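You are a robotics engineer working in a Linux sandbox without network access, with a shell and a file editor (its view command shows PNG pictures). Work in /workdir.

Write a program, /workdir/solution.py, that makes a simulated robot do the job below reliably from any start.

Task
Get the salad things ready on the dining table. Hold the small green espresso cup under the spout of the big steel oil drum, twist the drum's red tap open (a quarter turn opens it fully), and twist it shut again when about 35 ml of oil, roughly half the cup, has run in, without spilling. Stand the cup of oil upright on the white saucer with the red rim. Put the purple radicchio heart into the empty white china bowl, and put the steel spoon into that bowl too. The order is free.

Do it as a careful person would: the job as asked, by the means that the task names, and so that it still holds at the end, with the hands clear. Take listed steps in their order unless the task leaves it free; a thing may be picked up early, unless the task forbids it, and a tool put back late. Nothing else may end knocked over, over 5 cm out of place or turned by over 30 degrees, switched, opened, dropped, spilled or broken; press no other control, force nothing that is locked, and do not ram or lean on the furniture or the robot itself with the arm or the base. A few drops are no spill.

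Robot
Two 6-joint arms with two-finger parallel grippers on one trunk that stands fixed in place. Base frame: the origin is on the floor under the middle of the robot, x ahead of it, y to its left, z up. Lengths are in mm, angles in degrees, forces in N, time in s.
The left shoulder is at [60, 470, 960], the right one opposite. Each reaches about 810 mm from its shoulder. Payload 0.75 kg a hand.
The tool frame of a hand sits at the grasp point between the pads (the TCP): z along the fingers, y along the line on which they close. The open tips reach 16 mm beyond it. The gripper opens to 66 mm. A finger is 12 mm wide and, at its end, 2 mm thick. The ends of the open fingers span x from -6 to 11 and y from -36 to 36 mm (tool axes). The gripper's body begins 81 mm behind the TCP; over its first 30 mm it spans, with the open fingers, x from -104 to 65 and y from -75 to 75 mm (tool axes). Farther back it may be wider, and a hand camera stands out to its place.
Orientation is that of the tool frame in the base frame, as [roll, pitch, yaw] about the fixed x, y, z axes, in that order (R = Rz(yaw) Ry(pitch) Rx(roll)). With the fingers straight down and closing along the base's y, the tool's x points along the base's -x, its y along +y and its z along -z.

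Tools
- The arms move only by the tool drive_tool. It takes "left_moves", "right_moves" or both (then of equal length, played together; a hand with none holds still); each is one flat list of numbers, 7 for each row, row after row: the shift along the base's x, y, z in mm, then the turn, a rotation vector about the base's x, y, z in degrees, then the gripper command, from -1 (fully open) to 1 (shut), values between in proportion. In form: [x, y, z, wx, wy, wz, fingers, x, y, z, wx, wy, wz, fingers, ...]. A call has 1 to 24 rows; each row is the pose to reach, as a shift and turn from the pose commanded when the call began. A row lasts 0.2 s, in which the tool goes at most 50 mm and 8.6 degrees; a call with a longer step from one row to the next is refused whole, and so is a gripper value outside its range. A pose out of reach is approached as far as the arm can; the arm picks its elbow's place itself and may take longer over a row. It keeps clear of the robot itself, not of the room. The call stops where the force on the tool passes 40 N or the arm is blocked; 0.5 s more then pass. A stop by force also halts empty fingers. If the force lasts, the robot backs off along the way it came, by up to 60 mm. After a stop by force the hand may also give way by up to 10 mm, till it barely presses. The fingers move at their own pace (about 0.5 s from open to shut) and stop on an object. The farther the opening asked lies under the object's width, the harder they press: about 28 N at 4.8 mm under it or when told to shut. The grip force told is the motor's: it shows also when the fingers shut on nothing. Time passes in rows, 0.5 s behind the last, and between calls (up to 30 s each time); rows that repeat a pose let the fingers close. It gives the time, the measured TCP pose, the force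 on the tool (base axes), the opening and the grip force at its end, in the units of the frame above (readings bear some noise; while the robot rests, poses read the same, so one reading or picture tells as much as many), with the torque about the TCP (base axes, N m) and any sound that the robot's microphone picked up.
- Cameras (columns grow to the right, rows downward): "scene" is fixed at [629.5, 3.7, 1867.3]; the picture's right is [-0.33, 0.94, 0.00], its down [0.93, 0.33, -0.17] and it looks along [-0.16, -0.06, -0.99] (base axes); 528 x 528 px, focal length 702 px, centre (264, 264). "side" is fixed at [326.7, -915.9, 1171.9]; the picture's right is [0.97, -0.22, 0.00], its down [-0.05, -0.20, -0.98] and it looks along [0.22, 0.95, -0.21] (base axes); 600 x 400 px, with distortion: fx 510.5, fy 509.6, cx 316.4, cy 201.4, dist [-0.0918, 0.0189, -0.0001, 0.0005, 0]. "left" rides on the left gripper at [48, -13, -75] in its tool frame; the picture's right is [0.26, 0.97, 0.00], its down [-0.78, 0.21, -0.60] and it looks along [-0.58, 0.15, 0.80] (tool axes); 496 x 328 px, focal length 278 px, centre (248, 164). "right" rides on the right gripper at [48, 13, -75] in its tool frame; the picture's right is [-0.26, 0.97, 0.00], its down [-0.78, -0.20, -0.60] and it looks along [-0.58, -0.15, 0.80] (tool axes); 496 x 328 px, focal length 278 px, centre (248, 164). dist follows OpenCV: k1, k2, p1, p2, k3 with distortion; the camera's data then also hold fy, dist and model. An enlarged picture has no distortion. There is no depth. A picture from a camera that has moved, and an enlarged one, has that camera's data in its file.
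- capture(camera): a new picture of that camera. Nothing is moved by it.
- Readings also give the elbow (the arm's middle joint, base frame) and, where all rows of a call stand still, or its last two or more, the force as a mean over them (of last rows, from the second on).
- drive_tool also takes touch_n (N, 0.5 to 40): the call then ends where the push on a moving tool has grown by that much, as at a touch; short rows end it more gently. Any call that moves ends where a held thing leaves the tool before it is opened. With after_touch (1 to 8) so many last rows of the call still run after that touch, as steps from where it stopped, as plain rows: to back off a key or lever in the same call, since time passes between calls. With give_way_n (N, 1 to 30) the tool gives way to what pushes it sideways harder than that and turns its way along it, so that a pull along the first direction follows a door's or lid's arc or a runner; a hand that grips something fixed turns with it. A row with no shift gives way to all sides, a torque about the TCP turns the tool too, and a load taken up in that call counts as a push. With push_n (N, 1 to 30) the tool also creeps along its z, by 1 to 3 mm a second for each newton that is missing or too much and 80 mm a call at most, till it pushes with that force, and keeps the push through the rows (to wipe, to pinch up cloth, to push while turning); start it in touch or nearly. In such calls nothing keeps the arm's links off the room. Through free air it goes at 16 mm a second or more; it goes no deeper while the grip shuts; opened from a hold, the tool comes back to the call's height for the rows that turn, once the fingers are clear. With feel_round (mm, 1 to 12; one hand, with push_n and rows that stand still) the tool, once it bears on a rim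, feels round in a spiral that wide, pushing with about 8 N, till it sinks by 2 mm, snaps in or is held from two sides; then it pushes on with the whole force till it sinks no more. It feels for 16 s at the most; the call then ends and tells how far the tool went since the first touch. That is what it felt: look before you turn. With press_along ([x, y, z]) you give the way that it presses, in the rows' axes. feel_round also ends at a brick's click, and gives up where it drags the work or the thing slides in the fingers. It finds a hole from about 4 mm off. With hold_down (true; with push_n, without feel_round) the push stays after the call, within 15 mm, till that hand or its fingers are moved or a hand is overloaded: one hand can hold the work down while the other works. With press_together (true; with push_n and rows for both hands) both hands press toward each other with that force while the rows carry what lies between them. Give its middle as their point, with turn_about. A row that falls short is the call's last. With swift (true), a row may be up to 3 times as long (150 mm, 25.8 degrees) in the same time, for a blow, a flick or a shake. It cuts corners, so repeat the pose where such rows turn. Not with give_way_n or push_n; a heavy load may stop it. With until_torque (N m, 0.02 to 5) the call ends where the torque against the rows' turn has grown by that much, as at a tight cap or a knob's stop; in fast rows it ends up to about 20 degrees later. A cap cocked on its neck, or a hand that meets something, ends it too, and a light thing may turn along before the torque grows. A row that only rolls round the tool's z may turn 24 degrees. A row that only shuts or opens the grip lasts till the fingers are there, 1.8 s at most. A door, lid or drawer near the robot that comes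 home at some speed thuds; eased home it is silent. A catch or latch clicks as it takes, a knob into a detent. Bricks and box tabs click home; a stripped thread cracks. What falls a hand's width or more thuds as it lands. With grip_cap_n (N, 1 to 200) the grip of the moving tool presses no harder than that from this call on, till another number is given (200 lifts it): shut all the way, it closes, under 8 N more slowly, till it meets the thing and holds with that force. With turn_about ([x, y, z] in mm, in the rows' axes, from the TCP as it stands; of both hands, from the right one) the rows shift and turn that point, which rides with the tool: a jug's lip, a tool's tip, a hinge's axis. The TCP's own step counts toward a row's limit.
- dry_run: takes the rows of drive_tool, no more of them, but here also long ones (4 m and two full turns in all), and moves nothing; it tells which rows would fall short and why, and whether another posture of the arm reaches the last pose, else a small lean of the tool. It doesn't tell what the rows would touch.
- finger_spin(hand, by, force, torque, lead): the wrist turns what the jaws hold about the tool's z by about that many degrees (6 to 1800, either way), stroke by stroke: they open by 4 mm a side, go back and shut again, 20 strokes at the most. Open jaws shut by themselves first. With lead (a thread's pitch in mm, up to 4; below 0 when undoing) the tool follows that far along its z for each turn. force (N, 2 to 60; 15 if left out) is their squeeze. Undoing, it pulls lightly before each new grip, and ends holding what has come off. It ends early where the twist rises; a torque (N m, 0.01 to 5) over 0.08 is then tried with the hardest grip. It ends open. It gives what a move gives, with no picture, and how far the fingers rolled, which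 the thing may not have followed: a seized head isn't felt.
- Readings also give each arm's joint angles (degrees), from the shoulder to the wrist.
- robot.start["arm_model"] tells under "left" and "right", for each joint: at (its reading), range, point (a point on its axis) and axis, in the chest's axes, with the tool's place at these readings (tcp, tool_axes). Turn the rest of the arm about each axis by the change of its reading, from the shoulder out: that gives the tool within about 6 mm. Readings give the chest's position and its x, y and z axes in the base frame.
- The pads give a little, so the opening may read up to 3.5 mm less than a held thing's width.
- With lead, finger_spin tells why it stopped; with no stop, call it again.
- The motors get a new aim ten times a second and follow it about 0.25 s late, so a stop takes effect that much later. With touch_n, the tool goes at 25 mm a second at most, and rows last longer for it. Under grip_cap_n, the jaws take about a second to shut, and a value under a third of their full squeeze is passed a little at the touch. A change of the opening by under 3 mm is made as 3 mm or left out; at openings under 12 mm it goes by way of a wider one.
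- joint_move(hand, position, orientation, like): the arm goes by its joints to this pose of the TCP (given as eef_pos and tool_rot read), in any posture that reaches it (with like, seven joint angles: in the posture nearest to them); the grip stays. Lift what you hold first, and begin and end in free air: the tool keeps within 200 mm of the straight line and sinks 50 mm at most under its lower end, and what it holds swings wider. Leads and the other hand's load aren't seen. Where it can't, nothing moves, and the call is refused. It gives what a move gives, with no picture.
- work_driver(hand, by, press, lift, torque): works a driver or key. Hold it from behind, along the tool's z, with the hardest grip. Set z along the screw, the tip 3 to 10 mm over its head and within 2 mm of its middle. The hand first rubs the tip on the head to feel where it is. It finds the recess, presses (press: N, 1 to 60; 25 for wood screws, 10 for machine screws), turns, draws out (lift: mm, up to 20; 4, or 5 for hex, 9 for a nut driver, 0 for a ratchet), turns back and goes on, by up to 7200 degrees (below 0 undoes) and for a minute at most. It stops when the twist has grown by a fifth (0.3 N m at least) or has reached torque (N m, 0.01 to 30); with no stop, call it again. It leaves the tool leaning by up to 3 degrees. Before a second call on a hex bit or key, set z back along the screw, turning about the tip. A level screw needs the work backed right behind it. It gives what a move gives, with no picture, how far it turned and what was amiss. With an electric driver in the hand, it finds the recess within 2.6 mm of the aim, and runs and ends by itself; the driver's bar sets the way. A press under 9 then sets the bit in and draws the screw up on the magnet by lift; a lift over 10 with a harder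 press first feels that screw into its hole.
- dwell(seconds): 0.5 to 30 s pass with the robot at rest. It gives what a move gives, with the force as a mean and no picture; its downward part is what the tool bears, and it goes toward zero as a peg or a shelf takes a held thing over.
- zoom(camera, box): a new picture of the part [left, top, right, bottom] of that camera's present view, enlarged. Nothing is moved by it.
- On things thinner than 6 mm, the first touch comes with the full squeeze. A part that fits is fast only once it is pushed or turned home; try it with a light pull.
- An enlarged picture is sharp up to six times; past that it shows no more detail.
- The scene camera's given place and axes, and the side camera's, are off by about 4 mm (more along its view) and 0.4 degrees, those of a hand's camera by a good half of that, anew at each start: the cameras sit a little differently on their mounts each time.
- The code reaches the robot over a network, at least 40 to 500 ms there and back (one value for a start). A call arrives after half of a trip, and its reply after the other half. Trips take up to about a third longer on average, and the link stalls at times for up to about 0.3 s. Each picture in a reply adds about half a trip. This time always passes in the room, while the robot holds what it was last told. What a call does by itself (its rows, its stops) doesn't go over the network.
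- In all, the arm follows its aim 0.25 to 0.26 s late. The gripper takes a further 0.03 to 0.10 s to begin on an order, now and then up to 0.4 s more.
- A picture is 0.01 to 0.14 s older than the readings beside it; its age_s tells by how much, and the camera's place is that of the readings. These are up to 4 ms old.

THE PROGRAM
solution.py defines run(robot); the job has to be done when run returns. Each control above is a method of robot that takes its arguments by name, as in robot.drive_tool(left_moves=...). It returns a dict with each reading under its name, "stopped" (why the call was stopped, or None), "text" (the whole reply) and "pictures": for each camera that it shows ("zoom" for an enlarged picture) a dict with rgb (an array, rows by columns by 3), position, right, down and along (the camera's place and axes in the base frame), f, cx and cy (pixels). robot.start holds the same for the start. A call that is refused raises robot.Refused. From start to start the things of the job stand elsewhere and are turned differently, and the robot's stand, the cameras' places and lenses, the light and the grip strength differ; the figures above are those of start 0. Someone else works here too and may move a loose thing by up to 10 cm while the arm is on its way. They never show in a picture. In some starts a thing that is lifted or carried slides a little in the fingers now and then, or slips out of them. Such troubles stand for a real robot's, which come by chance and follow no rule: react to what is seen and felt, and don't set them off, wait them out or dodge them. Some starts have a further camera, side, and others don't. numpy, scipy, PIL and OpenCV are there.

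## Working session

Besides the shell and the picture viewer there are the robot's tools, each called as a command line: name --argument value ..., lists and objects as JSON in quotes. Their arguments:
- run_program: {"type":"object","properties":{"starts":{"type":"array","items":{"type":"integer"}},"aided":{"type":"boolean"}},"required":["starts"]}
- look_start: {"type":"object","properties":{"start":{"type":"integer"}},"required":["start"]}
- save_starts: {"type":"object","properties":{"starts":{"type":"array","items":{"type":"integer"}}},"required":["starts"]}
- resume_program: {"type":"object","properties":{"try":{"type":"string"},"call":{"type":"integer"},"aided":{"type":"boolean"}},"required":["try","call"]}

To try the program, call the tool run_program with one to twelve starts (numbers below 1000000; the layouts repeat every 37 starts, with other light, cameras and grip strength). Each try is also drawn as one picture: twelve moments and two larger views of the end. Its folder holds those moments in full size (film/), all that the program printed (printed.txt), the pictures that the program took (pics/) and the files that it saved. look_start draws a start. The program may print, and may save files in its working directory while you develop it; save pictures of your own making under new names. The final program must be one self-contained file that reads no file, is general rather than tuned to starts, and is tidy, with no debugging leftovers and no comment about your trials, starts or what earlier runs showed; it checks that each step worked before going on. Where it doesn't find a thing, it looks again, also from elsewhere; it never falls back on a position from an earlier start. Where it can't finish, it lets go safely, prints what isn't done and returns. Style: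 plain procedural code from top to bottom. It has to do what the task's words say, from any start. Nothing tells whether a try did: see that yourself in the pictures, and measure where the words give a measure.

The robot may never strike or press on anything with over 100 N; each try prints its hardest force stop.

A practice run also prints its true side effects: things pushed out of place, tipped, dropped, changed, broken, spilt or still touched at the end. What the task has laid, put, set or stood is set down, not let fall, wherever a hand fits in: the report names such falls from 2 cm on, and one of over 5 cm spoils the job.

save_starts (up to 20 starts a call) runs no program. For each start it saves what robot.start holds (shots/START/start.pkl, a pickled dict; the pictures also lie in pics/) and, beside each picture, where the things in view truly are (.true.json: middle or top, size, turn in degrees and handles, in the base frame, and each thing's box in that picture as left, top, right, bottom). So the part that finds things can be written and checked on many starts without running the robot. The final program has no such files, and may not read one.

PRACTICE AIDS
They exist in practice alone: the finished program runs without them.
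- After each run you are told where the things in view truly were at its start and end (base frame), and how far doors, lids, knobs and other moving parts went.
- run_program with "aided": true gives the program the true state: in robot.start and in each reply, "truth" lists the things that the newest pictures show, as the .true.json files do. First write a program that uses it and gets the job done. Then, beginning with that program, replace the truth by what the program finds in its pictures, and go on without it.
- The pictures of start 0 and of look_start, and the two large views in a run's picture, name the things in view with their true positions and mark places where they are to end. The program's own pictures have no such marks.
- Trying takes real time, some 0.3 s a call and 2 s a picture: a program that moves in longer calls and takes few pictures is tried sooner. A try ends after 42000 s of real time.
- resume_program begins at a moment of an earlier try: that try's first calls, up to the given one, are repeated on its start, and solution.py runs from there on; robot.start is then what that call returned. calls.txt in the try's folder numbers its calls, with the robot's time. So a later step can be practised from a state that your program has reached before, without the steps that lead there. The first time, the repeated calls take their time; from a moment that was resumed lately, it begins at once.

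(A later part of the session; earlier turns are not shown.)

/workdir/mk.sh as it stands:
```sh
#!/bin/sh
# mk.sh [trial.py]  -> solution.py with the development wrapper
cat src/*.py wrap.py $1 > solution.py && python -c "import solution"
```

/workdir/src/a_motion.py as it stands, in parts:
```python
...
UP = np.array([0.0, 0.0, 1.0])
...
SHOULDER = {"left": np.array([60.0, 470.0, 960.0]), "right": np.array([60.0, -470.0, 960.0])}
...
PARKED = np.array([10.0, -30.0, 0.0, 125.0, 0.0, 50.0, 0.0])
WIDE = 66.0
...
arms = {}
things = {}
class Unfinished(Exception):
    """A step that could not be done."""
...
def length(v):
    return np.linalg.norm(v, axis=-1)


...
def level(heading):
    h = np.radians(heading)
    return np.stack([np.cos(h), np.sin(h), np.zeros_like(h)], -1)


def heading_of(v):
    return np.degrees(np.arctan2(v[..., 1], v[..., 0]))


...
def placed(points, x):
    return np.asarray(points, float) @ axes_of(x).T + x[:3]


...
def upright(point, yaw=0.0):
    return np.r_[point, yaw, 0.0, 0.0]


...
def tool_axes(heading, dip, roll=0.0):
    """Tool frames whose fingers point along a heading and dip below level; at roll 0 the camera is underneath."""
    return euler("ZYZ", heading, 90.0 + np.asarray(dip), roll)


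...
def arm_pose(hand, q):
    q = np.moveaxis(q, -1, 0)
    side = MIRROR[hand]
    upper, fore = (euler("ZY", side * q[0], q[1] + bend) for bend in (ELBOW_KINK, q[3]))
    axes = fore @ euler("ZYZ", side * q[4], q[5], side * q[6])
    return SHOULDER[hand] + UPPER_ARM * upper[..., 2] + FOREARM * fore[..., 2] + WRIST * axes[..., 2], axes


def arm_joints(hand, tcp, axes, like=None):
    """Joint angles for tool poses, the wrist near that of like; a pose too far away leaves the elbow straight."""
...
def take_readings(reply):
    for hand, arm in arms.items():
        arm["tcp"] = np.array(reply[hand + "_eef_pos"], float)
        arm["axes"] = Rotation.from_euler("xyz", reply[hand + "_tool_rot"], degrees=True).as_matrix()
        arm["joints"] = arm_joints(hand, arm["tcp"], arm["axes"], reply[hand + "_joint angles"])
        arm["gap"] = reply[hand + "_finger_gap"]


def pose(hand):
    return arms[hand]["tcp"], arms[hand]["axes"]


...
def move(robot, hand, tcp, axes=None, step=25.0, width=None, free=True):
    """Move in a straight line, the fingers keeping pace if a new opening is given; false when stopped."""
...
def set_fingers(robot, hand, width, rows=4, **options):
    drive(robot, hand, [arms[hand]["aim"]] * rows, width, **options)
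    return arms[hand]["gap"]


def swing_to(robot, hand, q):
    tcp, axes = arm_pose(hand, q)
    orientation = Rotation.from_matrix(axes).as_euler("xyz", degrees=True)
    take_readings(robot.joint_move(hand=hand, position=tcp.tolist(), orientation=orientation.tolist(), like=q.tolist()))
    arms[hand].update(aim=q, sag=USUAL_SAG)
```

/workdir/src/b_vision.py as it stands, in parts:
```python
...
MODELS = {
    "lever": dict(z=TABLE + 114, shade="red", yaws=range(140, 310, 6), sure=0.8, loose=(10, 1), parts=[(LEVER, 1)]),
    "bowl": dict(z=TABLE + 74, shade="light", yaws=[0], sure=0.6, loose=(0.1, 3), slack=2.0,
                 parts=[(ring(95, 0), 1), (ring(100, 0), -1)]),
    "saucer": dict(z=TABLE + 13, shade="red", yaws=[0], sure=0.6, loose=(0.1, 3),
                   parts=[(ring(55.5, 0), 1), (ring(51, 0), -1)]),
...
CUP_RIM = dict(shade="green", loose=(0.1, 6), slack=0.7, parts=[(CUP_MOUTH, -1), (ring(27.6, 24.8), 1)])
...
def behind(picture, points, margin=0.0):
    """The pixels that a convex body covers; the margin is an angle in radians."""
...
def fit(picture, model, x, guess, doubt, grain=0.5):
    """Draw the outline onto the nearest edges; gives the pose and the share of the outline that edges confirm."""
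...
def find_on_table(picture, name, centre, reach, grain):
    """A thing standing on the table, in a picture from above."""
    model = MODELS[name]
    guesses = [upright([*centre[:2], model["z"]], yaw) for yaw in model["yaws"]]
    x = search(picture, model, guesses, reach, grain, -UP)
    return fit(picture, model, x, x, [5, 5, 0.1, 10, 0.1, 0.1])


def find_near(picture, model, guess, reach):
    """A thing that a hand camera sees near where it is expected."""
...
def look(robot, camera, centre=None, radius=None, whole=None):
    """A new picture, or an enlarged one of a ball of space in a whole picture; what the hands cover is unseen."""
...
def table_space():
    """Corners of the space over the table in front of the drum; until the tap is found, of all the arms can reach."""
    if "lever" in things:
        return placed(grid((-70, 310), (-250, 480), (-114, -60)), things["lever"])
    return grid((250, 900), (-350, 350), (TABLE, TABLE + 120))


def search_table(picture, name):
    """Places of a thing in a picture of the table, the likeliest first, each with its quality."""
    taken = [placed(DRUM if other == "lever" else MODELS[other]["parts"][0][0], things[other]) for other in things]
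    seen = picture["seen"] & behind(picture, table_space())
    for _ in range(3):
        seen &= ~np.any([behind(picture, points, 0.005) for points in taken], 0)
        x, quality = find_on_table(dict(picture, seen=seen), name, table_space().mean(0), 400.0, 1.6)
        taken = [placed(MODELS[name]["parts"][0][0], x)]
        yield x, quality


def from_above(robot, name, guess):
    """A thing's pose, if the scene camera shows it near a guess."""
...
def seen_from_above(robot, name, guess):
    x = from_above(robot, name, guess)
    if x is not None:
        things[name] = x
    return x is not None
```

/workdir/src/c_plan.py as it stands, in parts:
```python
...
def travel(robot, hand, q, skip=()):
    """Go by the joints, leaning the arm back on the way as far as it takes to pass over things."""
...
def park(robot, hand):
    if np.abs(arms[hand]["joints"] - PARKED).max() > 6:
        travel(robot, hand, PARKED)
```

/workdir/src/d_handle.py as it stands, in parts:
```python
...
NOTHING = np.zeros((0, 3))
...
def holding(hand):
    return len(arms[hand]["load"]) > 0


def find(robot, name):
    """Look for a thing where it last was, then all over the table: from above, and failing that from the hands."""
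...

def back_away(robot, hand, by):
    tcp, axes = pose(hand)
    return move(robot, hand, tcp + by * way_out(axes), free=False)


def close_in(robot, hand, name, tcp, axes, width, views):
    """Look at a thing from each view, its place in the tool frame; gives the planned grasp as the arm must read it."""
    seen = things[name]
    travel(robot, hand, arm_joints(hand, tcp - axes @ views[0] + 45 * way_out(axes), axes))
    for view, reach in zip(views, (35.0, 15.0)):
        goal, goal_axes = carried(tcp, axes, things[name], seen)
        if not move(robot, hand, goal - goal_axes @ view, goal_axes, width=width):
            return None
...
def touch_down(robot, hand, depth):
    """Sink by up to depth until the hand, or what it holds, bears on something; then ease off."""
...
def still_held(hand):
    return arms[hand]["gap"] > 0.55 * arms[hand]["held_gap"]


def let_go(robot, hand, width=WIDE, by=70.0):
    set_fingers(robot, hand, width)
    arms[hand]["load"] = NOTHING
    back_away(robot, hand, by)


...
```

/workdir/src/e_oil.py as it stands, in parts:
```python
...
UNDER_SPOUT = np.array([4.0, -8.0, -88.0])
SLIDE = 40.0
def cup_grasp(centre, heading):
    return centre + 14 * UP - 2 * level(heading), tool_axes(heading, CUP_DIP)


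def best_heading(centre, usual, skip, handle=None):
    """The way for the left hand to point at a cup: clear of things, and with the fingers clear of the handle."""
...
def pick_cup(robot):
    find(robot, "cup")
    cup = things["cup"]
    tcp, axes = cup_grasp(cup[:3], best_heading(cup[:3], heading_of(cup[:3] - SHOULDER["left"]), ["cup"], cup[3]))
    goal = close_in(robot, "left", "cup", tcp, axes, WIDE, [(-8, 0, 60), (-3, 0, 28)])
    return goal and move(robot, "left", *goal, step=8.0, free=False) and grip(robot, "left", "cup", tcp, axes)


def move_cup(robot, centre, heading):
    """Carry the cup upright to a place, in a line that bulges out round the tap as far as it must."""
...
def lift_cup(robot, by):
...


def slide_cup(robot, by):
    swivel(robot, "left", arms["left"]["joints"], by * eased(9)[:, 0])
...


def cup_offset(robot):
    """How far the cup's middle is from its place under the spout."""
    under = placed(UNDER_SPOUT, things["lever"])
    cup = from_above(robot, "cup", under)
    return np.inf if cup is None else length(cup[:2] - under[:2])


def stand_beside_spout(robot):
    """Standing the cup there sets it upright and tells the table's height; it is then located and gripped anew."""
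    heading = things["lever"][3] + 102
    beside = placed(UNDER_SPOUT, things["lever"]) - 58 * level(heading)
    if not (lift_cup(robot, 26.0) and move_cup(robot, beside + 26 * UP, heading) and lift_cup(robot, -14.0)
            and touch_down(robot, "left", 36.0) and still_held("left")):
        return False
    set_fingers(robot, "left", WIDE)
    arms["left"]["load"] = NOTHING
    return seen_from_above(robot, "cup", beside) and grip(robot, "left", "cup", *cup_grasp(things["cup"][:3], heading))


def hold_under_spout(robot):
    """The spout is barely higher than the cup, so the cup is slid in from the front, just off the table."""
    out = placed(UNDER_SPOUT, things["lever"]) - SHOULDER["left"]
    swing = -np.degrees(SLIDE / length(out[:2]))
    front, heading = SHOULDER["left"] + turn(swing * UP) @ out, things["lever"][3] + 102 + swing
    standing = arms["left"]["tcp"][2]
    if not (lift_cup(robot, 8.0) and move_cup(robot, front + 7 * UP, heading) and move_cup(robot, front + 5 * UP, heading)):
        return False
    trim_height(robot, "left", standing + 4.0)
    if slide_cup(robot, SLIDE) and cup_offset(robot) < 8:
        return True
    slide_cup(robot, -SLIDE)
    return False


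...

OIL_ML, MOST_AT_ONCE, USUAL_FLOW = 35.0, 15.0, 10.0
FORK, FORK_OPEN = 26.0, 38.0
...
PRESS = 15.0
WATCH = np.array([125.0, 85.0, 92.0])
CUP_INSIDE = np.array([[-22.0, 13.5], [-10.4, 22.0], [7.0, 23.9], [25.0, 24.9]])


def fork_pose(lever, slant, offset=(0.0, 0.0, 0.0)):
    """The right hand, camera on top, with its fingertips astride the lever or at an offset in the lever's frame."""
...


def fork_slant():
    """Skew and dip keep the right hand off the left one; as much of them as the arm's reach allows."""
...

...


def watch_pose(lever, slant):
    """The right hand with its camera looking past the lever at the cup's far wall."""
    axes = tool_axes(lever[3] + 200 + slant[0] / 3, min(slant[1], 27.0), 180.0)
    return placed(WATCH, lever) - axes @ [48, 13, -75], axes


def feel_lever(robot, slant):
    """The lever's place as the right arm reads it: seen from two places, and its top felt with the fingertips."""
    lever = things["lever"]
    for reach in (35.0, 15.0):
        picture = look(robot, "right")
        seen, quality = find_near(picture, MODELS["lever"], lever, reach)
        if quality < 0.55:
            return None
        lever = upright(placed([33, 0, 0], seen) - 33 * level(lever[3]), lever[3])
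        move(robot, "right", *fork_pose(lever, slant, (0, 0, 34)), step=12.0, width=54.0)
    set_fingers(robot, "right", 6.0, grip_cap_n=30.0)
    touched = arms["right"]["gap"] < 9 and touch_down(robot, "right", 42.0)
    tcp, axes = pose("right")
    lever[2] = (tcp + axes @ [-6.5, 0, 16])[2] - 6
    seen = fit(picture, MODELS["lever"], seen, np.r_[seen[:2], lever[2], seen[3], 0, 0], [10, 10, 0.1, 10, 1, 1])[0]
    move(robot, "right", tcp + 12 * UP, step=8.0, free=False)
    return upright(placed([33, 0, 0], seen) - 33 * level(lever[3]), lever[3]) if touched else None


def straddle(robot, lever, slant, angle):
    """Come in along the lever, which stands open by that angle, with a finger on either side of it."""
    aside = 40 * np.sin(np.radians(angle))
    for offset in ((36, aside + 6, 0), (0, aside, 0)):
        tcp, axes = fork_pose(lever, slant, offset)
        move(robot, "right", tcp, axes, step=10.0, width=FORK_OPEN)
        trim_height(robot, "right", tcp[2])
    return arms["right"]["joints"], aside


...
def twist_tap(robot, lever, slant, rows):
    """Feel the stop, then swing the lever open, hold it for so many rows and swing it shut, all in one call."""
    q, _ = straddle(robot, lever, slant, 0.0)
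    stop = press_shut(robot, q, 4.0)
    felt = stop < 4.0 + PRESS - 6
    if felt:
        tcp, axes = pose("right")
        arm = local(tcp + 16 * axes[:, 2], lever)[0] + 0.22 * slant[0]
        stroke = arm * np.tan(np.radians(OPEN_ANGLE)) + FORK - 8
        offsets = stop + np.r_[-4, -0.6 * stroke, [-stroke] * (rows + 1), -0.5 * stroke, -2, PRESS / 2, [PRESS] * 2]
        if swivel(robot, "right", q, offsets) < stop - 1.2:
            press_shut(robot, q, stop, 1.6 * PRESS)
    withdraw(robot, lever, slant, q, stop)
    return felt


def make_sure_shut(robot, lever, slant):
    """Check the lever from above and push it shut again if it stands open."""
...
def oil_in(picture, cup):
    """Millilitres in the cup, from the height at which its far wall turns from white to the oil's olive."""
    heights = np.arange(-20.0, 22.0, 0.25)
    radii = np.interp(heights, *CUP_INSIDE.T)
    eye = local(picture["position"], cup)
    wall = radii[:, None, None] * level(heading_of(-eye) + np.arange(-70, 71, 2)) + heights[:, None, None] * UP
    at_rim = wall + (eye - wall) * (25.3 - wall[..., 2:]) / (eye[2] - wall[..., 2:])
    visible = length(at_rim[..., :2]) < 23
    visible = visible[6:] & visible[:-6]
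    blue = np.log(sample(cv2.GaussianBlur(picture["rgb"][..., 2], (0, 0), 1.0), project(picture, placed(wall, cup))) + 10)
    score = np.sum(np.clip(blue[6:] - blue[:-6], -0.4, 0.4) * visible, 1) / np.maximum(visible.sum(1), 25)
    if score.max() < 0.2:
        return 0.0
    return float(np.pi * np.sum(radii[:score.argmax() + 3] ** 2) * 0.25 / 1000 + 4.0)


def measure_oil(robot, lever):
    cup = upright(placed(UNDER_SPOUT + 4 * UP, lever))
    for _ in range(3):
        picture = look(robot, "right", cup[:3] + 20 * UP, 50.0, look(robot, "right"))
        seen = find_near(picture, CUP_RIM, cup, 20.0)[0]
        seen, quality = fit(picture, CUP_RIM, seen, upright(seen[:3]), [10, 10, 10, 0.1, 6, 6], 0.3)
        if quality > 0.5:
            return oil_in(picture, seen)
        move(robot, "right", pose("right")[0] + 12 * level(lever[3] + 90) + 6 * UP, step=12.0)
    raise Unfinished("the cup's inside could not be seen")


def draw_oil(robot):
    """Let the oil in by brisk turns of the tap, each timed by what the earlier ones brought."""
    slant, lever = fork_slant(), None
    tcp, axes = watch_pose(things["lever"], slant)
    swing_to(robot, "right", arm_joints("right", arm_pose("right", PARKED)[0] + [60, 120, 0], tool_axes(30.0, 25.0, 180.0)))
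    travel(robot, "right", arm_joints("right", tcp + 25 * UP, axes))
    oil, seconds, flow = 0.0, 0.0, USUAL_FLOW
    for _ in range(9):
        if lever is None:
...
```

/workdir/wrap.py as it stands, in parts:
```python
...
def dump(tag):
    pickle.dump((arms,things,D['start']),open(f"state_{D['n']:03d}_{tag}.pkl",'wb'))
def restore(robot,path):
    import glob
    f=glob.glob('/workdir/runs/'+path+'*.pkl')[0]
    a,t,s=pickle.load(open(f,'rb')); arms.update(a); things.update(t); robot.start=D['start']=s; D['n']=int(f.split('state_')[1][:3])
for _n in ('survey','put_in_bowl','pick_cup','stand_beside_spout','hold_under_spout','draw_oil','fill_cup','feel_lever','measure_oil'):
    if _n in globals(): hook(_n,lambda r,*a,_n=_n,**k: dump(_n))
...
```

```bash
cd /workdir
python - <<'E'
b=open('src/b_vision.py').read()
b=b.replace('''    """A thing standing on the table, in a picture from above."""
    model = MODELS[name]
    guesses = [upright([*centre[:2], model["z"]], yaw) for yaw in model["yaws"]]
''','''    """An upright thing at the height of a point and within reach of it, in a picture from above."""
    model = MODELS[name]
    guesses = [upright(centre[:3], yaw) for yaw in model["yaws"]]
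''')
b=b.replace('''        x, quality = find_on_table(dict(picture, seen=seen), name, table_space().mean(0), 400.0, 1.6)
''','''        x, quality = find_on_table(dict(picture, seen=seen), name, middle, 400.0, 1.6)
''')
b=b.replace('''    seen = picture["seen"] & behind(picture, table_space())
''','''    seen = picture["seen"] & behind(picture, table_space())
    middle = np.r_[table_space().mean(0)[:2], MODELS[name]["z"]]
''')
open('src/b_vision.py','w').write(b)

e=open('src/e_oil.py').read()
e=e.replace('''    under = placed(UNDER_SPOUT, things["lever"])
    cup = from_above(robot, "cup", under)
''','''    under = placed(UNDER_SPOUT + 3 * UP, things["lever"])
    cup = from_above(robot, "cup", under)
''')
e=e.replace('''move_cup(robot, front + 7 * UP, heading) and move_cup(robot, front + 5 * UP, heading)''','''move_cup(robot, front + 6 * UP, heading) and move_cup(robot, front + 3 * UP, heading)''')
e=e.replace('standing + 4.0','standing + 2.0')
e=e.replace('''    arms["left"]["load"] = NOTHING
    return seen_from_above''','''    arms["left"]["load"] = NOTHING
    find(robot, "lever")
    return seen_from_above''') if False else e
e=e.replace('35.0, 15.0, 10.0','35.0, 15.0, 8.5').replace('[125.0, 85.0, 92.0]','[118.0, 82.0, 98.0]').replace('min(slant[1], 27.0)','min(slant[1], 25.0)')
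e=e.replace('* 0.25 / 1000 + 4.0','* 0.25 / 1000 + 3.5').replace('find_near(picture, CUP_RIM, cup, 20.0)','find_near(picture, CUP_RIM, cup, 35.0)').replace('placed(UNDER_SPOUT + 4 * UP, lever)','placed(UNDER_SPOUT + 8 * UP, lever)')
i=e.index('def feel_lever'); j=e.index('def straddle')
e=e[:i]+'''def unturned(lever):
    """A sighting of the lever with its known yaw, anchored where the fingers meet it."""
    yaw = things["lever"][3]
    return upright(placed([33, 0, 0], lever) - 33 * level(yaw), yaw)


def feel_lever(robot, slant):
    """The lever's place as the right arm reads it: seen from two places, and its top felt with the fingertips."""
    seen = things["lever"]
    for offset, reach in (((20, 25, 45), 35.0), ((0, 0, 34), 15.0)):
        move(robot, "right", *fork_pose(unturned(seen), slant, offset), step=12.0, width=54.0)
        picture = look(robot, "right")
        seen, quality = find_near(picture, MODELS["lever"], unturned(seen), reach)
        if quality < 0.55:
            return None
    move(robot, "right", *fork_pose(unturned(seen), slant, (0, 0, 34)), step=12.0)
    touched = set_fingers(robot, "right", 6.0, grip_cap_n=30.0) < 9 and touch_down(robot, "right", 42.0)
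    tcp, axes = pose("right")
    guess = upright([*seen[:2], (tcp + axes @ [-6.5, 0, 16])[2] - 6], seen[3])
    lever = unturned(fit(picture, MODELS["lever"], seen, guess, [10, 10, 0.1, 10, 1, 1])[0])
    move(robot, "right", tcp + 14 * UP, step=8.0, free=False)
    move(robot, "right", *fork_pose(lever, slant, (36, 6, 28)), step=12.0, width=FORK_OPEN)
    return lever if touched else None


'''+e[j:]
i=e.index('def draw_oil'); 
e=e[:i]+'''def draw_oil(robot, slant):
    """Let the oil in by brisk turns of the tap, each timed by what the earlier ones brought."""
    lever, flow = None, USUAL_FLOW
    for _ in range(10):
        if oil["ml"] > OIL_ML - 2.5 or oil["seconds"] > 9.0 or not still_held("left") or cup_offset(robot) > 12:
            return
        if lever is None:
            lever = feel_lever(robot, slant)
            continue
        if oil["seconds"]:
            flow = max(oil["ml"] / oil["seconds"], USUAL_FLOW / 2)
        rows = int(np.clip(round(min(OIL_ML - oil["ml"], MOST_AT_ONCE) / flow / 0.2) - 1, 1, 16))
        if not twist_tap(robot, lever, slant, rows):
            lever = None
            continue
        oil["seconds"] += 0.2 * (rows + 1)
        make_sure_shut(robot, lever, slant)
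        oil["ml"] = measure_oil(robot, lever)


def work_tap(robot):
    """With the cup under the spout, bring the right hand to the tap, draw the oil, and take hand and cup away again."""
    slant = fork_slant()
    try:
        swing_to(robot, "right", arm_joints("right", arm_pose("right", PARKED)[0] + [60, 120, 0], tool_axes(30.0, 25.0, 180.0)))
        travel(robot, "right", arm_joints("right", *fork_pose(things["lever"], slant, (40, 40, 60))))
        draw_oil(robot, slant)
    finally:
        back_away(robot, "right", 90.0)
        swing_to(robot, "right", PARKED)
        slide_cup(robot, -SLIDE)


def fill_cup(robot):
    for _ in range(4):
        find(robot, "lever")
        if pick_cup(robot) and stand_beside_spout(robot) and hold_under_spout(robot):
            work_tap(robot)
        if oil["ml"] > OIL_ML - 5:
            return
        put_down(robot, "left")
    raise Unfinished(f"about {oil['ml']:.0f} ml ran in")


def set_on_saucer(robot):
    """Carry the cup over the saucer, centre it there by what the scene camera shows of both, and set it down."""
    if not lift_cup(robot, 22.0):
        return
    for _ in range(5):
        over = things["saucer"][:3] + 39 * UP
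        heading = best_heading(over - 18 * UP, heading_of(over - SHOULDER["left"]), [])
        if not move_cup(robot, over, heading):
            return
        find(robot, "saucer")
        cup = from_above(robot, "cup", over)
        cup = over if cup is None else cup[:3]
        if length(things["saucer"][:2] - cup[:2]) < 5:
            lift_cup(robot, -6.0)
            return
        arms["left"]["bias"][0][:2] = (pose("left")[0] - cup_grasp(cup, heading)[0])[:2]
    raise Unfinished("the cup could not be centred over the saucer")


def stands_on_saucer(robot):
    find(robot, "saucer")
    return (seen_from_above(robot, "cup", things["saucer"][:3] + 21 * UP)
            and length(things["cup"][:2] - things["saucer"][:2]) < 14)


def serve_cup(robot):
    for _ in range(4):
        find(robot, "saucer")
        if holding("left") or pick_cup(robot):
            set_on_saucer(robot)
        put_down(robot, "left")
        if stands_on_saucer(robot):
            return
    raise Unfinished("it could not be held")
'''
e=e.replace('[-stroke] * (rows + 1)','[-stroke] * (rows + 1)')
e=e.replace('''[7.0, 23.9], [25.0, 24.9]])
''','''[7.0, 23.9], [25.0, 24.9]])

oil = dict(ml=0.0, seconds=0.0)
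''')
open('src/e_oil.py','w').write(e)

d=open('src/d_handle.py').read()
d=d.replace('''    back_away(robot, hand, by)


# The spoon''','''    back_away(robot, hand, by)


def put_down(robot, hand):
    """Set down what the hand still holds, where it is, and take the hand away."""
    if holding(hand) and still_held(hand):
        touch_down(robot, hand, 250.0)
    let_go(robot, hand)
    park(robot, hand)


# The spoon''')
open('src/d_handle.py','w').write(d)
E
cat > src/f_run.py <<'E'


# The job

def get_ready(robot):
    for hand in SHOULDER:
        arms[hand] = dict(width=WIDE, load=NOTHING)
    take_readings(robot.start)
    for hand in arms:
        swing_to(robot, hand, PARKED)


def survey(robot, names):
    """Note where these things stand now; one that is missing is looked for again by the step that needs it."""
    for name in names:
        try:
            find(robot, name)
        except Unfinished:
            continue


def attempt(robot, failure, step, *arguments):
    try:
        step(robot, *arguments)
    except (Unfinished, robot.Refused) as reason:
        print(f"Not done: {failure} ({reason}).")
        for hand in arms:
            if holding(hand):
                put_down(robot, hand)
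            park(robot, hand)


def run(robot):
    get_ready(robot)
    survey(robot, MODELS)
    attempt(robot, "the spoon is not in the bowl", put_in_bowl, "spoon")
    survey(robot, ["saucer", "cup"])
    attempt(robot, "the radicchio is not in the bowl", put_in_bowl, "radicchio")
    survey(robot, ["saucer"])
    attempt(robot, "the cup is not half full of oil", fill_cup)
    attempt(robot, "the cup is not on the saucer", serve_cup)
E
sed -i "s/'draw_oil','fill_cup'/'work_tap','fill_cup'/; s/pickle.dump((arms,things,D\['start'\])/pickle.dump((arms,things,D['start'],oil)/; s/a,t,s=pickle.load(open(f,'rb'));/a,t,s,o=pickle.load(open(f,'rb')); oil.update(o);/" wrap.py; ./mk.sh
```

```text
(no output)
```

run_program --starts '[0,3,10,14]' --aided true

```text
start 0: the program ran to its end; ended at 269 s after 157 calls; force stops 0; side effects: none; picture: runs/024_start0/film.png
truly, at the start (base frame, mm): espresso cup middle [405.0, 144.0, 816.0], turned -47.0 degrees; saucer middle [497.0, 15.0, 797.0], turned -154.0 degrees; radicchio heart middle [658.0, -35.0, 816.0], turned 135.0 degrees; china bowl middle [700.0, -219.0, 829.0], turned 135.0 degrees; spoon middle [546.0, -146.0, 799.0], turned -149.0 degrees; oil tap middle [592.0, 55.0, 904.0], turned to 0.0 degrees (shut 0.0, open 90.0)
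truly, at the end (base frame, mm): espresso cup middle [507.0, 2.0, 824.0], turned -80.0 degrees; saucer middle [497.0, 15.0, 797.0], turned -154.0 degrees; radicchio heart middle [680.0, -235.0, 829.0], turned 125.0 degrees; china bowl middle [700.0, -219.0, 829.0], turned 135.0 degrees; spoon middle [751.0, -206.0, 847.0], turned -163.0 degrees; oil drum middle [718.0, 182.0, 1032.0], turned -45.0 degrees
truly, parts that move: oil tap turns from 0 (shut) to 90 (open) degrees: 0 at the start, 0 to 4 on the way, 0 at the end
[ 497.   15.  803. -154.    0.] err [10.1  1.9  0.2]
[142 241s]   l 7 at [569.   36.6 854.7] [-37.  26.  -0.] err [-0.3  0.  -5.5] rot 0.5 gap 52.6 q [ 42.  45.  83.  20. -13. -17.] F [ 11.  -9. -12.] sag [1.9 0.4] 
[143 244s]   l 13 at [489.6   6.1 859.7] [-46.  26.  -0.] err [ 0.1 -0.9  2.2] rot 0.3 gap 52.6 q [ 48.  39.  95.   5. -18.  -4.] F [ 12. -15. -11.] sag [1.9 0.4] 
[144 244s] top saucer [508.1  18.2 803.2  -0.2] q0.87 true [ 497.   15.  803. -154.    0.] err [11.1  3.2  0.2]
[145 244s] top cup [508.3  14.3 842.2   0.1] q1.02 true [500.7  13.9 846.  -83.    1. ] err [ 7.6  0.4 -3.8]
[146 247s]   l 4 at [491.2   7.1 857.7] [-46.  25.  -0.] err [1.6 1.  4. ] rot 0.5 gap 52.0 q [ 48.  40.  95.   5. -19.  -4.] F [-6.  8.  6.] sag [1.6 0.4] 
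[147 249s]   l 7 at [491.1   6.8 851.9] [-46.  25.  -0.] err [-0.1 -0.3  2.2] rot 0.2 gap 52.0 q [ 48.  41.  94.   5. -20.  -4.] F [-8.  7.  6.] sag [1.6 0.4] 
[148 251s]   l 7 at [491.5   7.6 845.6] [-46.  25.  -0.] err [0.3 0.5 1.9] rot 0.3 gap 52.0 q [ 47.  41.  94.   4. -20.  -3.] F [-8.  7.  6.] sag [1.6 0.4] 
[149 253s]   l 6 at [492.2   8.4 838.4] [-46.  25.  -0.] err [1.  1.3 0.7] rot 0.1 gap 52.0 q [ 47.  42.  94.   5. -21.  -3.] F [-9. 10.  6.] sag [1.6 0.4] 
[150 255s]   l 6 at [492.7   7.4 836.9] [-45.  25.  -0.] err [1.5 0.3 5.2] rot 0.4 gap 52.0 q [ 47.  43.  94.   5. -22.  -3.] F [-10.  13.   9.] sag [1.6 0.4] 
[151 257s]   l 8 at [493.3   5.1 835.1] [-46.  24.  -0.] err [ 2.1 -2.   9.4] rot 1.4 gap 52.0 q [ 47.  43.  94.   4. -23.  -3.] F [-11.  11.   8.] sag [1.6 0.4] 
[152 258s]   l 2 at [493.7   5.  835. ] [-46.  24.  -0.] err [ 0.4 -0.1 -0.1] rot 0.2 gap 52.0 q [ 47.  44.  94.   4. -23.  -3.] F [-5.  6.  4.] sag [1.6 0.4] 
[152 258s] touch True
[154 263s]   l 7 at [469.6  32.4 898.3] [-45.  23.  -0.] err [ 2.2 -0.1  4.6] rot 0.7 gap 66.0 q [ 48.  30. 104.   5. -21.  -4.] F [ 12. -12. -11.] sag [1.6 0.4] 
[155 268s]   l 24 at [ 368.7  416.5 1070.8] [-10.  53.   0.] err [-1.5  1.2 10.9] rot 2.3 gap 66.0 q [ 10. -32. 125.   0.  49.  -0.] F [13. -4.  4.] sag [1.  0.4] 
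[156 268s] top saucer [507.   19.3 803.3   0.3] q0.97 true [ 497.   15.  803. -154.    0.] err [10.   4.3  0.3]
[157 268s] top cup [513.9  14.  824.3   0.4] q1.00 true [505.1  12.8 824.  -80.    0. ] err [8.8 1.2 0.3]
[157 268s] on saucer True [513.9  14.  824.3 282.    0.    0. ] {'name': 'espresso cup', 'centre': [507.0, 2.0, 824.0], 'size': [77.0, 55.0, 52.0], 'yaw': -80.0, 'tilt': 0, 'foot_top_z': [798.0, 850.0]}
[157 268s] end

start 3: the program ran to its end; ended at 177 s after 98 calls; force stops 3, the hardest at 40 N; side effects: none; picture: runs/024_start3/film.png
truly, at the start (base frame, mm): espresso cup middle [531.0, 134.0, 816.0], turned 135.0 degrees; saucer middle [432.0, 53.0, 797.0], turned -125.0 degrees; radicchio heart middle [672.0, -69.0, 816.0], turned 102.0 degrees; china bowl middle [771.0, -219.0, 829.0], turned 135.0 degrees; spoon middle [557.0, -47.0, 799.0], turned 50.0 degrees; oil tap middle [662.0, 54.0, 904.0], turned to 0.0 degrees (shut 0.0, open 90.0)
truly, at the end (base frame, mm): espresso cup middle [654.0, 68.0, 817.0], turned 120.0 degrees; saucer middle [432.0, 53.0, 797.0], turned -125.0 degrees; radicchio heart middle [753.0, -226.0, 820.0], turned 121.0 degrees; china bowl middle [769.0, -219.0, 829.0], turned 134.0 degrees; spoon middle [801.0, -171.0, 848.0], turned -88.0 degrees; oil tap middle [662.0, 54.0, 904.0], turned to -0.0 degrees (shut 0.0, open 90.0); oil drum middle [789.0, 181.0, 1032.0], turned -45.0 degrees; board game box middle [813.0, 205.0, 816.0], turned 135.0 degrees; oil drum lid middle [813.0, 206.0, 1214.0], turned -45.0 degrees
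truly, parts that move: oil tap turns from 0 (shut) to 90 (open) degrees: 0 at the start, 0 to 0 on the way, -0 at the end
~~~^^^^^^^^^^^^^^
  File "solution.py", line 657, in find
    park(robot, hand)
    ~~~~^^^^^^^^^^^^^
  File "solution.py", line 632, in park
    travel(robot, hand, PARKED)
    ~~~~~~^^^^^^^^^^^^^^^^^^^^^
  File "solution.py", line 625, in travel
    if follow(robot, hand, path):
       ~~~~~~^^^^^^^^^^^^^^^^^^^
  File "solution.py", line 1243, in g
    r=f(*a,**k); after(r,*a,**k); return r
  File "solution.py", line 200, in follow
    if not drive(robot, hand, aims, widths):
           ~~~~~^^^^^^^^^^^^^^^^^^^^^^^^^^^
  File "solution.py", line 180, in drive
    reply = robot.drive_tool(**{hand + "_moves": np.ravel(rows).tolist()}, **options)
  File "solution.py", line 1229, in f
    D['n']+=1; rep=getattr(s.r,k)(**kw); s.note(rep)
                   ~~~~~~~~~~~~~~^^^^^^
           ~~~~~~~~~~~~^^
Refused: row 5 steps farther than a row can; nothing moved

During handling of the above exception, another exception occurred:

Traceback (most recent call last):
  File "solution.py", line 1277, in run
    try: (globals().get('trial') or _run)(Proxy(robot))
         ~~~~~~~~~~~~~~~~~~~~~~~~~~~~~~~~^^^^^^^^^^^^^^
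  File "solution.py", line 1200, in run
    attempt(robot, "the cup is not half full of oil", fill_cup)
    ~~~~~~~^^^^^^^^^^^^^^^^^^^^^^^^^^^^^^^^^^^^^^^^^^^^^^^^^^^^
  File "solution.py", line 1190, in attempt
    park(robot, hand)
    ~~~~^^^^^^^^^^^^^
  File "solution.py", line 632, in park
    travel(robot, hand, PARKED)
    ~~~~~~^^^^^^^^^^^^^^^^^^^^^
  File "solution.py", line 625, in travel
    if follow(robot, hand, path):
       ~~~~~~^^^^^^^^^^^^^^^^^^^
  File "solution.py", line 1243, in g
    r=f(*a,**k); after(r,*a,**k); return r
  File "solution.py", line 200, in follow
    if not drive(robot, hand, aims, widths):
           ~~~~~^^^^^^^^^^^^^^^^^^^^^^^^^^^
  File "solution.py", line 180, in drive
    reply = robot.drive_tool(**{hand + "_moves": np.ravel(rows).tolist()}, **options)
  File "solution.py", line 1229, in f
    D['n']+=1; rep=getattr(s.r,k)(**kw); s.note(rep)
                   ~~~~~~~~~~~~~~^^^^^^
Refused: row 4 steps farther than a row can; nothing moved

[98 176s] end

start 10: the program ran to its end; ended at 185 s after 92 calls; force stops 2, the hardest at 40 N; side effects: none; picture: runs/024_start10/film.png
truly, at the start (base frame, mm): espresso cup middle [460.0, 205.0, 816.0], turned 135.0 degrees; saucer middle [379.0, 65.0, 797.0], turned -64.0 degrees; radicchio heart middle [658.0, 35.0, 816.0], turned 135.0 degrees; china bowl middle [700.0, -148.0, 829.0], turned 135.0 degrees; spoon middle [487.0, 2.0, 799.0], turned 53.0 degrees; oil tap middle [592.0, 125.0, 904.0], turned to 0.0 degrees (shut 0.0, open 90.0)
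truly, at the end (base frame, mm): espresso cup middle [460.0, 205.0, 816.0], turned 135.0 degrees; saucer middle [379.0, 65.0, 797.0], turned -64.0 degrees; radicchio heart middle [675.0, 55.0, 816.0], turned 98.0 degrees; china bowl middle [698.0, -139.0, 829.0], turned 143.0 degrees; spoon middle [665.0, -105.0, 845.0], turned -51.0 degrees; oil tap middle [592.0, 125.0, 904.0], turned to -0.0 degrees (shut 0.0, open 90.0); oil drum middle [718.0, 252.0, 1032.0], turned -45.0 degrees; oil drum lid middle [743.0, 276.0, 1214.0], turned -45.0 degrees
truly, parts that move: oil tap turns from 0 (shut) to 90 (open) degrees: 0 at the start, 0 to 0 on the way, -0 at the end
6, in put_in_bowl
    park(robot, "right")
    ~~~~^^^^^^^^^^^^^^^^
  File "solution.py", line 632, in park
    travel(robot, hand, PARKED)
    ~~~~~~^^^^^^^^^^^^^^^^^^^^^
  File "solution.py", line 625, in travel
    if follow(robot, hand, path):
       ~~~~~~^^^^^^^^^^^^^^^^^^^
  File "solution.py", line 1243, in g
    r=f(*a,**k); after(r,*a,**k); return r
  File "solution.py", line 200, in follow
    if not drive(robot, hand, aims, widths):
           ~~~~~^^^^^^^^^^^^^^^^^^^^^^^^^^^
  File "solution.py", line 180, in drive
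    reply = robot.drive_tool(**{hand + "_moves": np.ravel(rows).tolist()}, **options)
  File "solution.py", line 1229, in f
    D['n']+=1; rep=getattr(s.r,k)(**kw); s.note(rep)
                   ~~~~~~~~~~~~~~^^^^^^
           ~~~~~~~~~~~~^^
Refused: row 1 steps farther than a row can; nothing moved

During handling of the above exception, another exception occurred:

Traceback (most recent call last):
  File "solution.py", line 1277, in run
    try: (globals().get('trial') or _run)(Proxy(robot))
         ~~~~~~~~~~~~~~~~~~~~~~~~~~~~~~~~^^^^^^^^^^^^^^
  File "solution.py", line 1198, in run
    attempt(robot, "the radicchio is not in the bowl", put_in_bowl, "radicchio")
    ~~~~~~~^^^^^^^^^^^^^^^^^^^^^^^^^^^^^^^^^^^^^^^^^^^^^^^^^^^^^^^^^^^^^^^^^^^^^
  File "solution.py", line 1190, in attempt
    park(robot, hand)
    ~~~~^^^^^^^^^^^^^
  File "solution.py", line 632, in park
    travel(robot, hand, PARKED)
    ~~~~~~^^^^^^^^^^^^^^^^^^^^^
  File "solution.py", line 625, in travel
    if follow(robot, hand, path):
       ~~~~~~^^^^^^^^^^^^^^^^^^^
  File "solution.py", line 1243, in g
    r=f(*a,**k); after(r,*a,**k); return r
  File "solution.py", line 200, in follow
    if not drive(robot, hand, aims, widths):
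           ~~~~~^^^^^^^^^^^^^^^^^^^^^^^^^^^
  File "solution.py", line 180, in drive
    reply = robot.drive_tool(**{hand + "_moves": np.ravel(rows).tolist()}, **options)
  File "solution.py", line 1229, in f
    D['n']+=1; rep=getattr(s.r,k)(**kw); s.note(rep)
                   ~~~~~~~~~~~~~~^^^^^^
Refused: row 1 steps farther than a row can; nothing moved

[92 185s] end

start 14: the program ran to its end; ended at 300 s after 181 calls; force stops 0; side effects: none; picture: runs/024_start14/film.png
truly, at the start (base frame, mm): espresso cup middle [525.0, 106.0, 816.0], turned 120.0 degrees; saucer middle [385.0, 91.0, 797.0], turned 137.0 degrees; radicchio heart middle [609.0, 24.0, 816.0], turned 137.0 degrees; china bowl middle [735.0, -184.0, 829.0], turned 135.0 degrees; spoon middle [526.0, -66.0, 799.0], turned -23.0 degrees; oil tap middle [627.0, 90.0, 904.0], turned to 0.0 degrees (shut 0.0, open 90.0)
truly, at the end (base frame, mm): espresso cup middle [390.0, 92.0, 824.0], turned 111.0 degrees; saucer middle [385.0, 90.0, 797.0], turned 137.0 degrees; radicchio heart middle [722.0, -207.0, 823.0], turned 108.0 degrees; china bowl middle [737.0, -183.0, 829.0], turned 137.0 degrees; spoon middle [723.0, -140.0, 846.0], turned -43.0 degrees; oil tap middle [627.0, 90.0, 904.0], turned to -0.0 degrees (shut 0.0, open 90.0); oil drum middle [753.0, 217.0, 1032.0], turned -45.0 degrees
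truly, parts that move: oil tap turns from 0 (shut) to 90 (open) degrees: 0 at the start, 0 to 3 on the way, -0 at the end
true [385.  91. 803. 137.   0.] err [-0.7 -3.3  0.2]
[164 270s]   l 7 at [598.8  71.2 853.4] [-36.  26.   4.] err [ 0.3  0.3 -6.4] rot 0.4 gap 54.9 q [ 37.  46.  83.   3. -12.  -7.] F [ 15. -11. -12.] sag [2.  0.3] 
[166 277s]   l 31 at [372.7  83.7 867. ] [-47.  25.   5.] err [ 2.  -0.7  6. ] rot 0.7 gap 54.9 q [ 53.  23. 128.   9. -37.  -9.] F [  8.  -9. -13.] sag [2.  0.2] 
[167 277s] top saucer [384.3  87.3 803.3  -1.1] q1.00 true [385.  91. 803. 137.   0.] err [-0.7 -3.7  0.3]
[168 277s] top cup [385.8  85.  842.2  -1.2] q0.84 true [390.9  84.7 848.  111.    1. ] err [-5.1  0.2 -5.8]
[169 279s]   l 4 at [371.8  82.7 864.3] [-48.  24.   5.] err [-0.9 -1.   3.3] rot 0.4 gap 54.9 q [ 53.  23. 128.   8. -37.  -9.] F [-5.  7.  7.] sag [1.7 0.3] 
[170 281s]   l 7 at [371.7  82.6 859.1] [-48.  24.   5.] err [-0.1 -0.1  2.8] rot 0.1 gap 54.9 q [ 53.  24. 128.   8. -39.  -9.] F [-4.  7.  7.] sag [1.7 0.3] 
[171 283s]   l 7 at [371.7  82.2 852.7] [-48.  24.   5.] err [-0.1 -0.5  2.4] rot 0.3 gap 54.9 q [ 53.  26. 128.   8. -40.  -9.] F [-5.  7.  7.] sag [1.7 0.3] 
[172 285s]   l 7 at [371.7  82.4 847. ] [-48.  24.   5.] err [-0.1 -0.3  2.7] rot 0.3 gap 54.9 q [ 53.  27. 128.   8. -41.  -8.] F [-5.  6.  6.] sag [1.7 0.3] 
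[173 287s]   l 7 at [372.3  81.6 843.1] [-48.  24.   5.] err [ 0.5 -1.1  4.8] rot 0.7 gap 54.9 q [ 53.  28. 128.   8. -42.  -8.] F [-6.  8.  9.] sag [1.7 0.3] 
[174 289s]   l 8 at [374.3  79.8 842.9] [-48.  23.   4.] err [ 2.5 -2.9 10.6] rot 1.7 gap 54.9 q [ 53.  29. 127.   8. -44.  -8.] F [-6.  9. 12.] sag [1.7 0.3] 
[175 290s]   l 2 at [374.4  79.7 842.9] [-47.  23.   4.] err [ 0.1 -0.1  0. ] rot 0.1 gap 54.9 q [ 53.  29. 127.   8. -43.  -8.] F [-0.  3.  3.] sag [1.7 0.3] 
[175 290s] touch True
[177 293s]   l 7 at [349.4 106.5 908.3] [-47.  22.   4.] err [ 1.1 -1.9  7.2] rot 1.1 gap 66.1 q [ 54.  13. 136.  11. -38. -10.] F [  8.  -9. -11.] sag [1.7 0.3] 
[179 300s]   l 26 at [ 368.   415.9 1068.3] [-10.  53.   0.] err [-2.2  0.6  8.4] rot 2.0 gap 66.1 q [ 10. -32. 125.  -0.  49.   0.] F [ 4. -3. -7.] sag [1.1 0.4] 
[180 300s] top saucer [382.5  86.8 803.3   0.6] q1.00 true [385.  90. 803. 137.   0.] err [-2.5 -3.2  0.3]
[181 300s] top cup [390.7  81.  824.3   0. ] q0.88 true [393.9  81.7 824.  111.    0. ] err [-3.2 -0.7  0.3]
[181 300s] on saucer True [390.7  81.  824.3 108.    0.    0. ] {'name': 'espresso cup', 'centre': [390.0, 92.0, 824.0], 'size': [77.0, 55.0, 52.0], 'yaw': 111.0, 'tilt': 0, 'foot_top_z': [798.0, 850.0]}
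[181 300s] end
```

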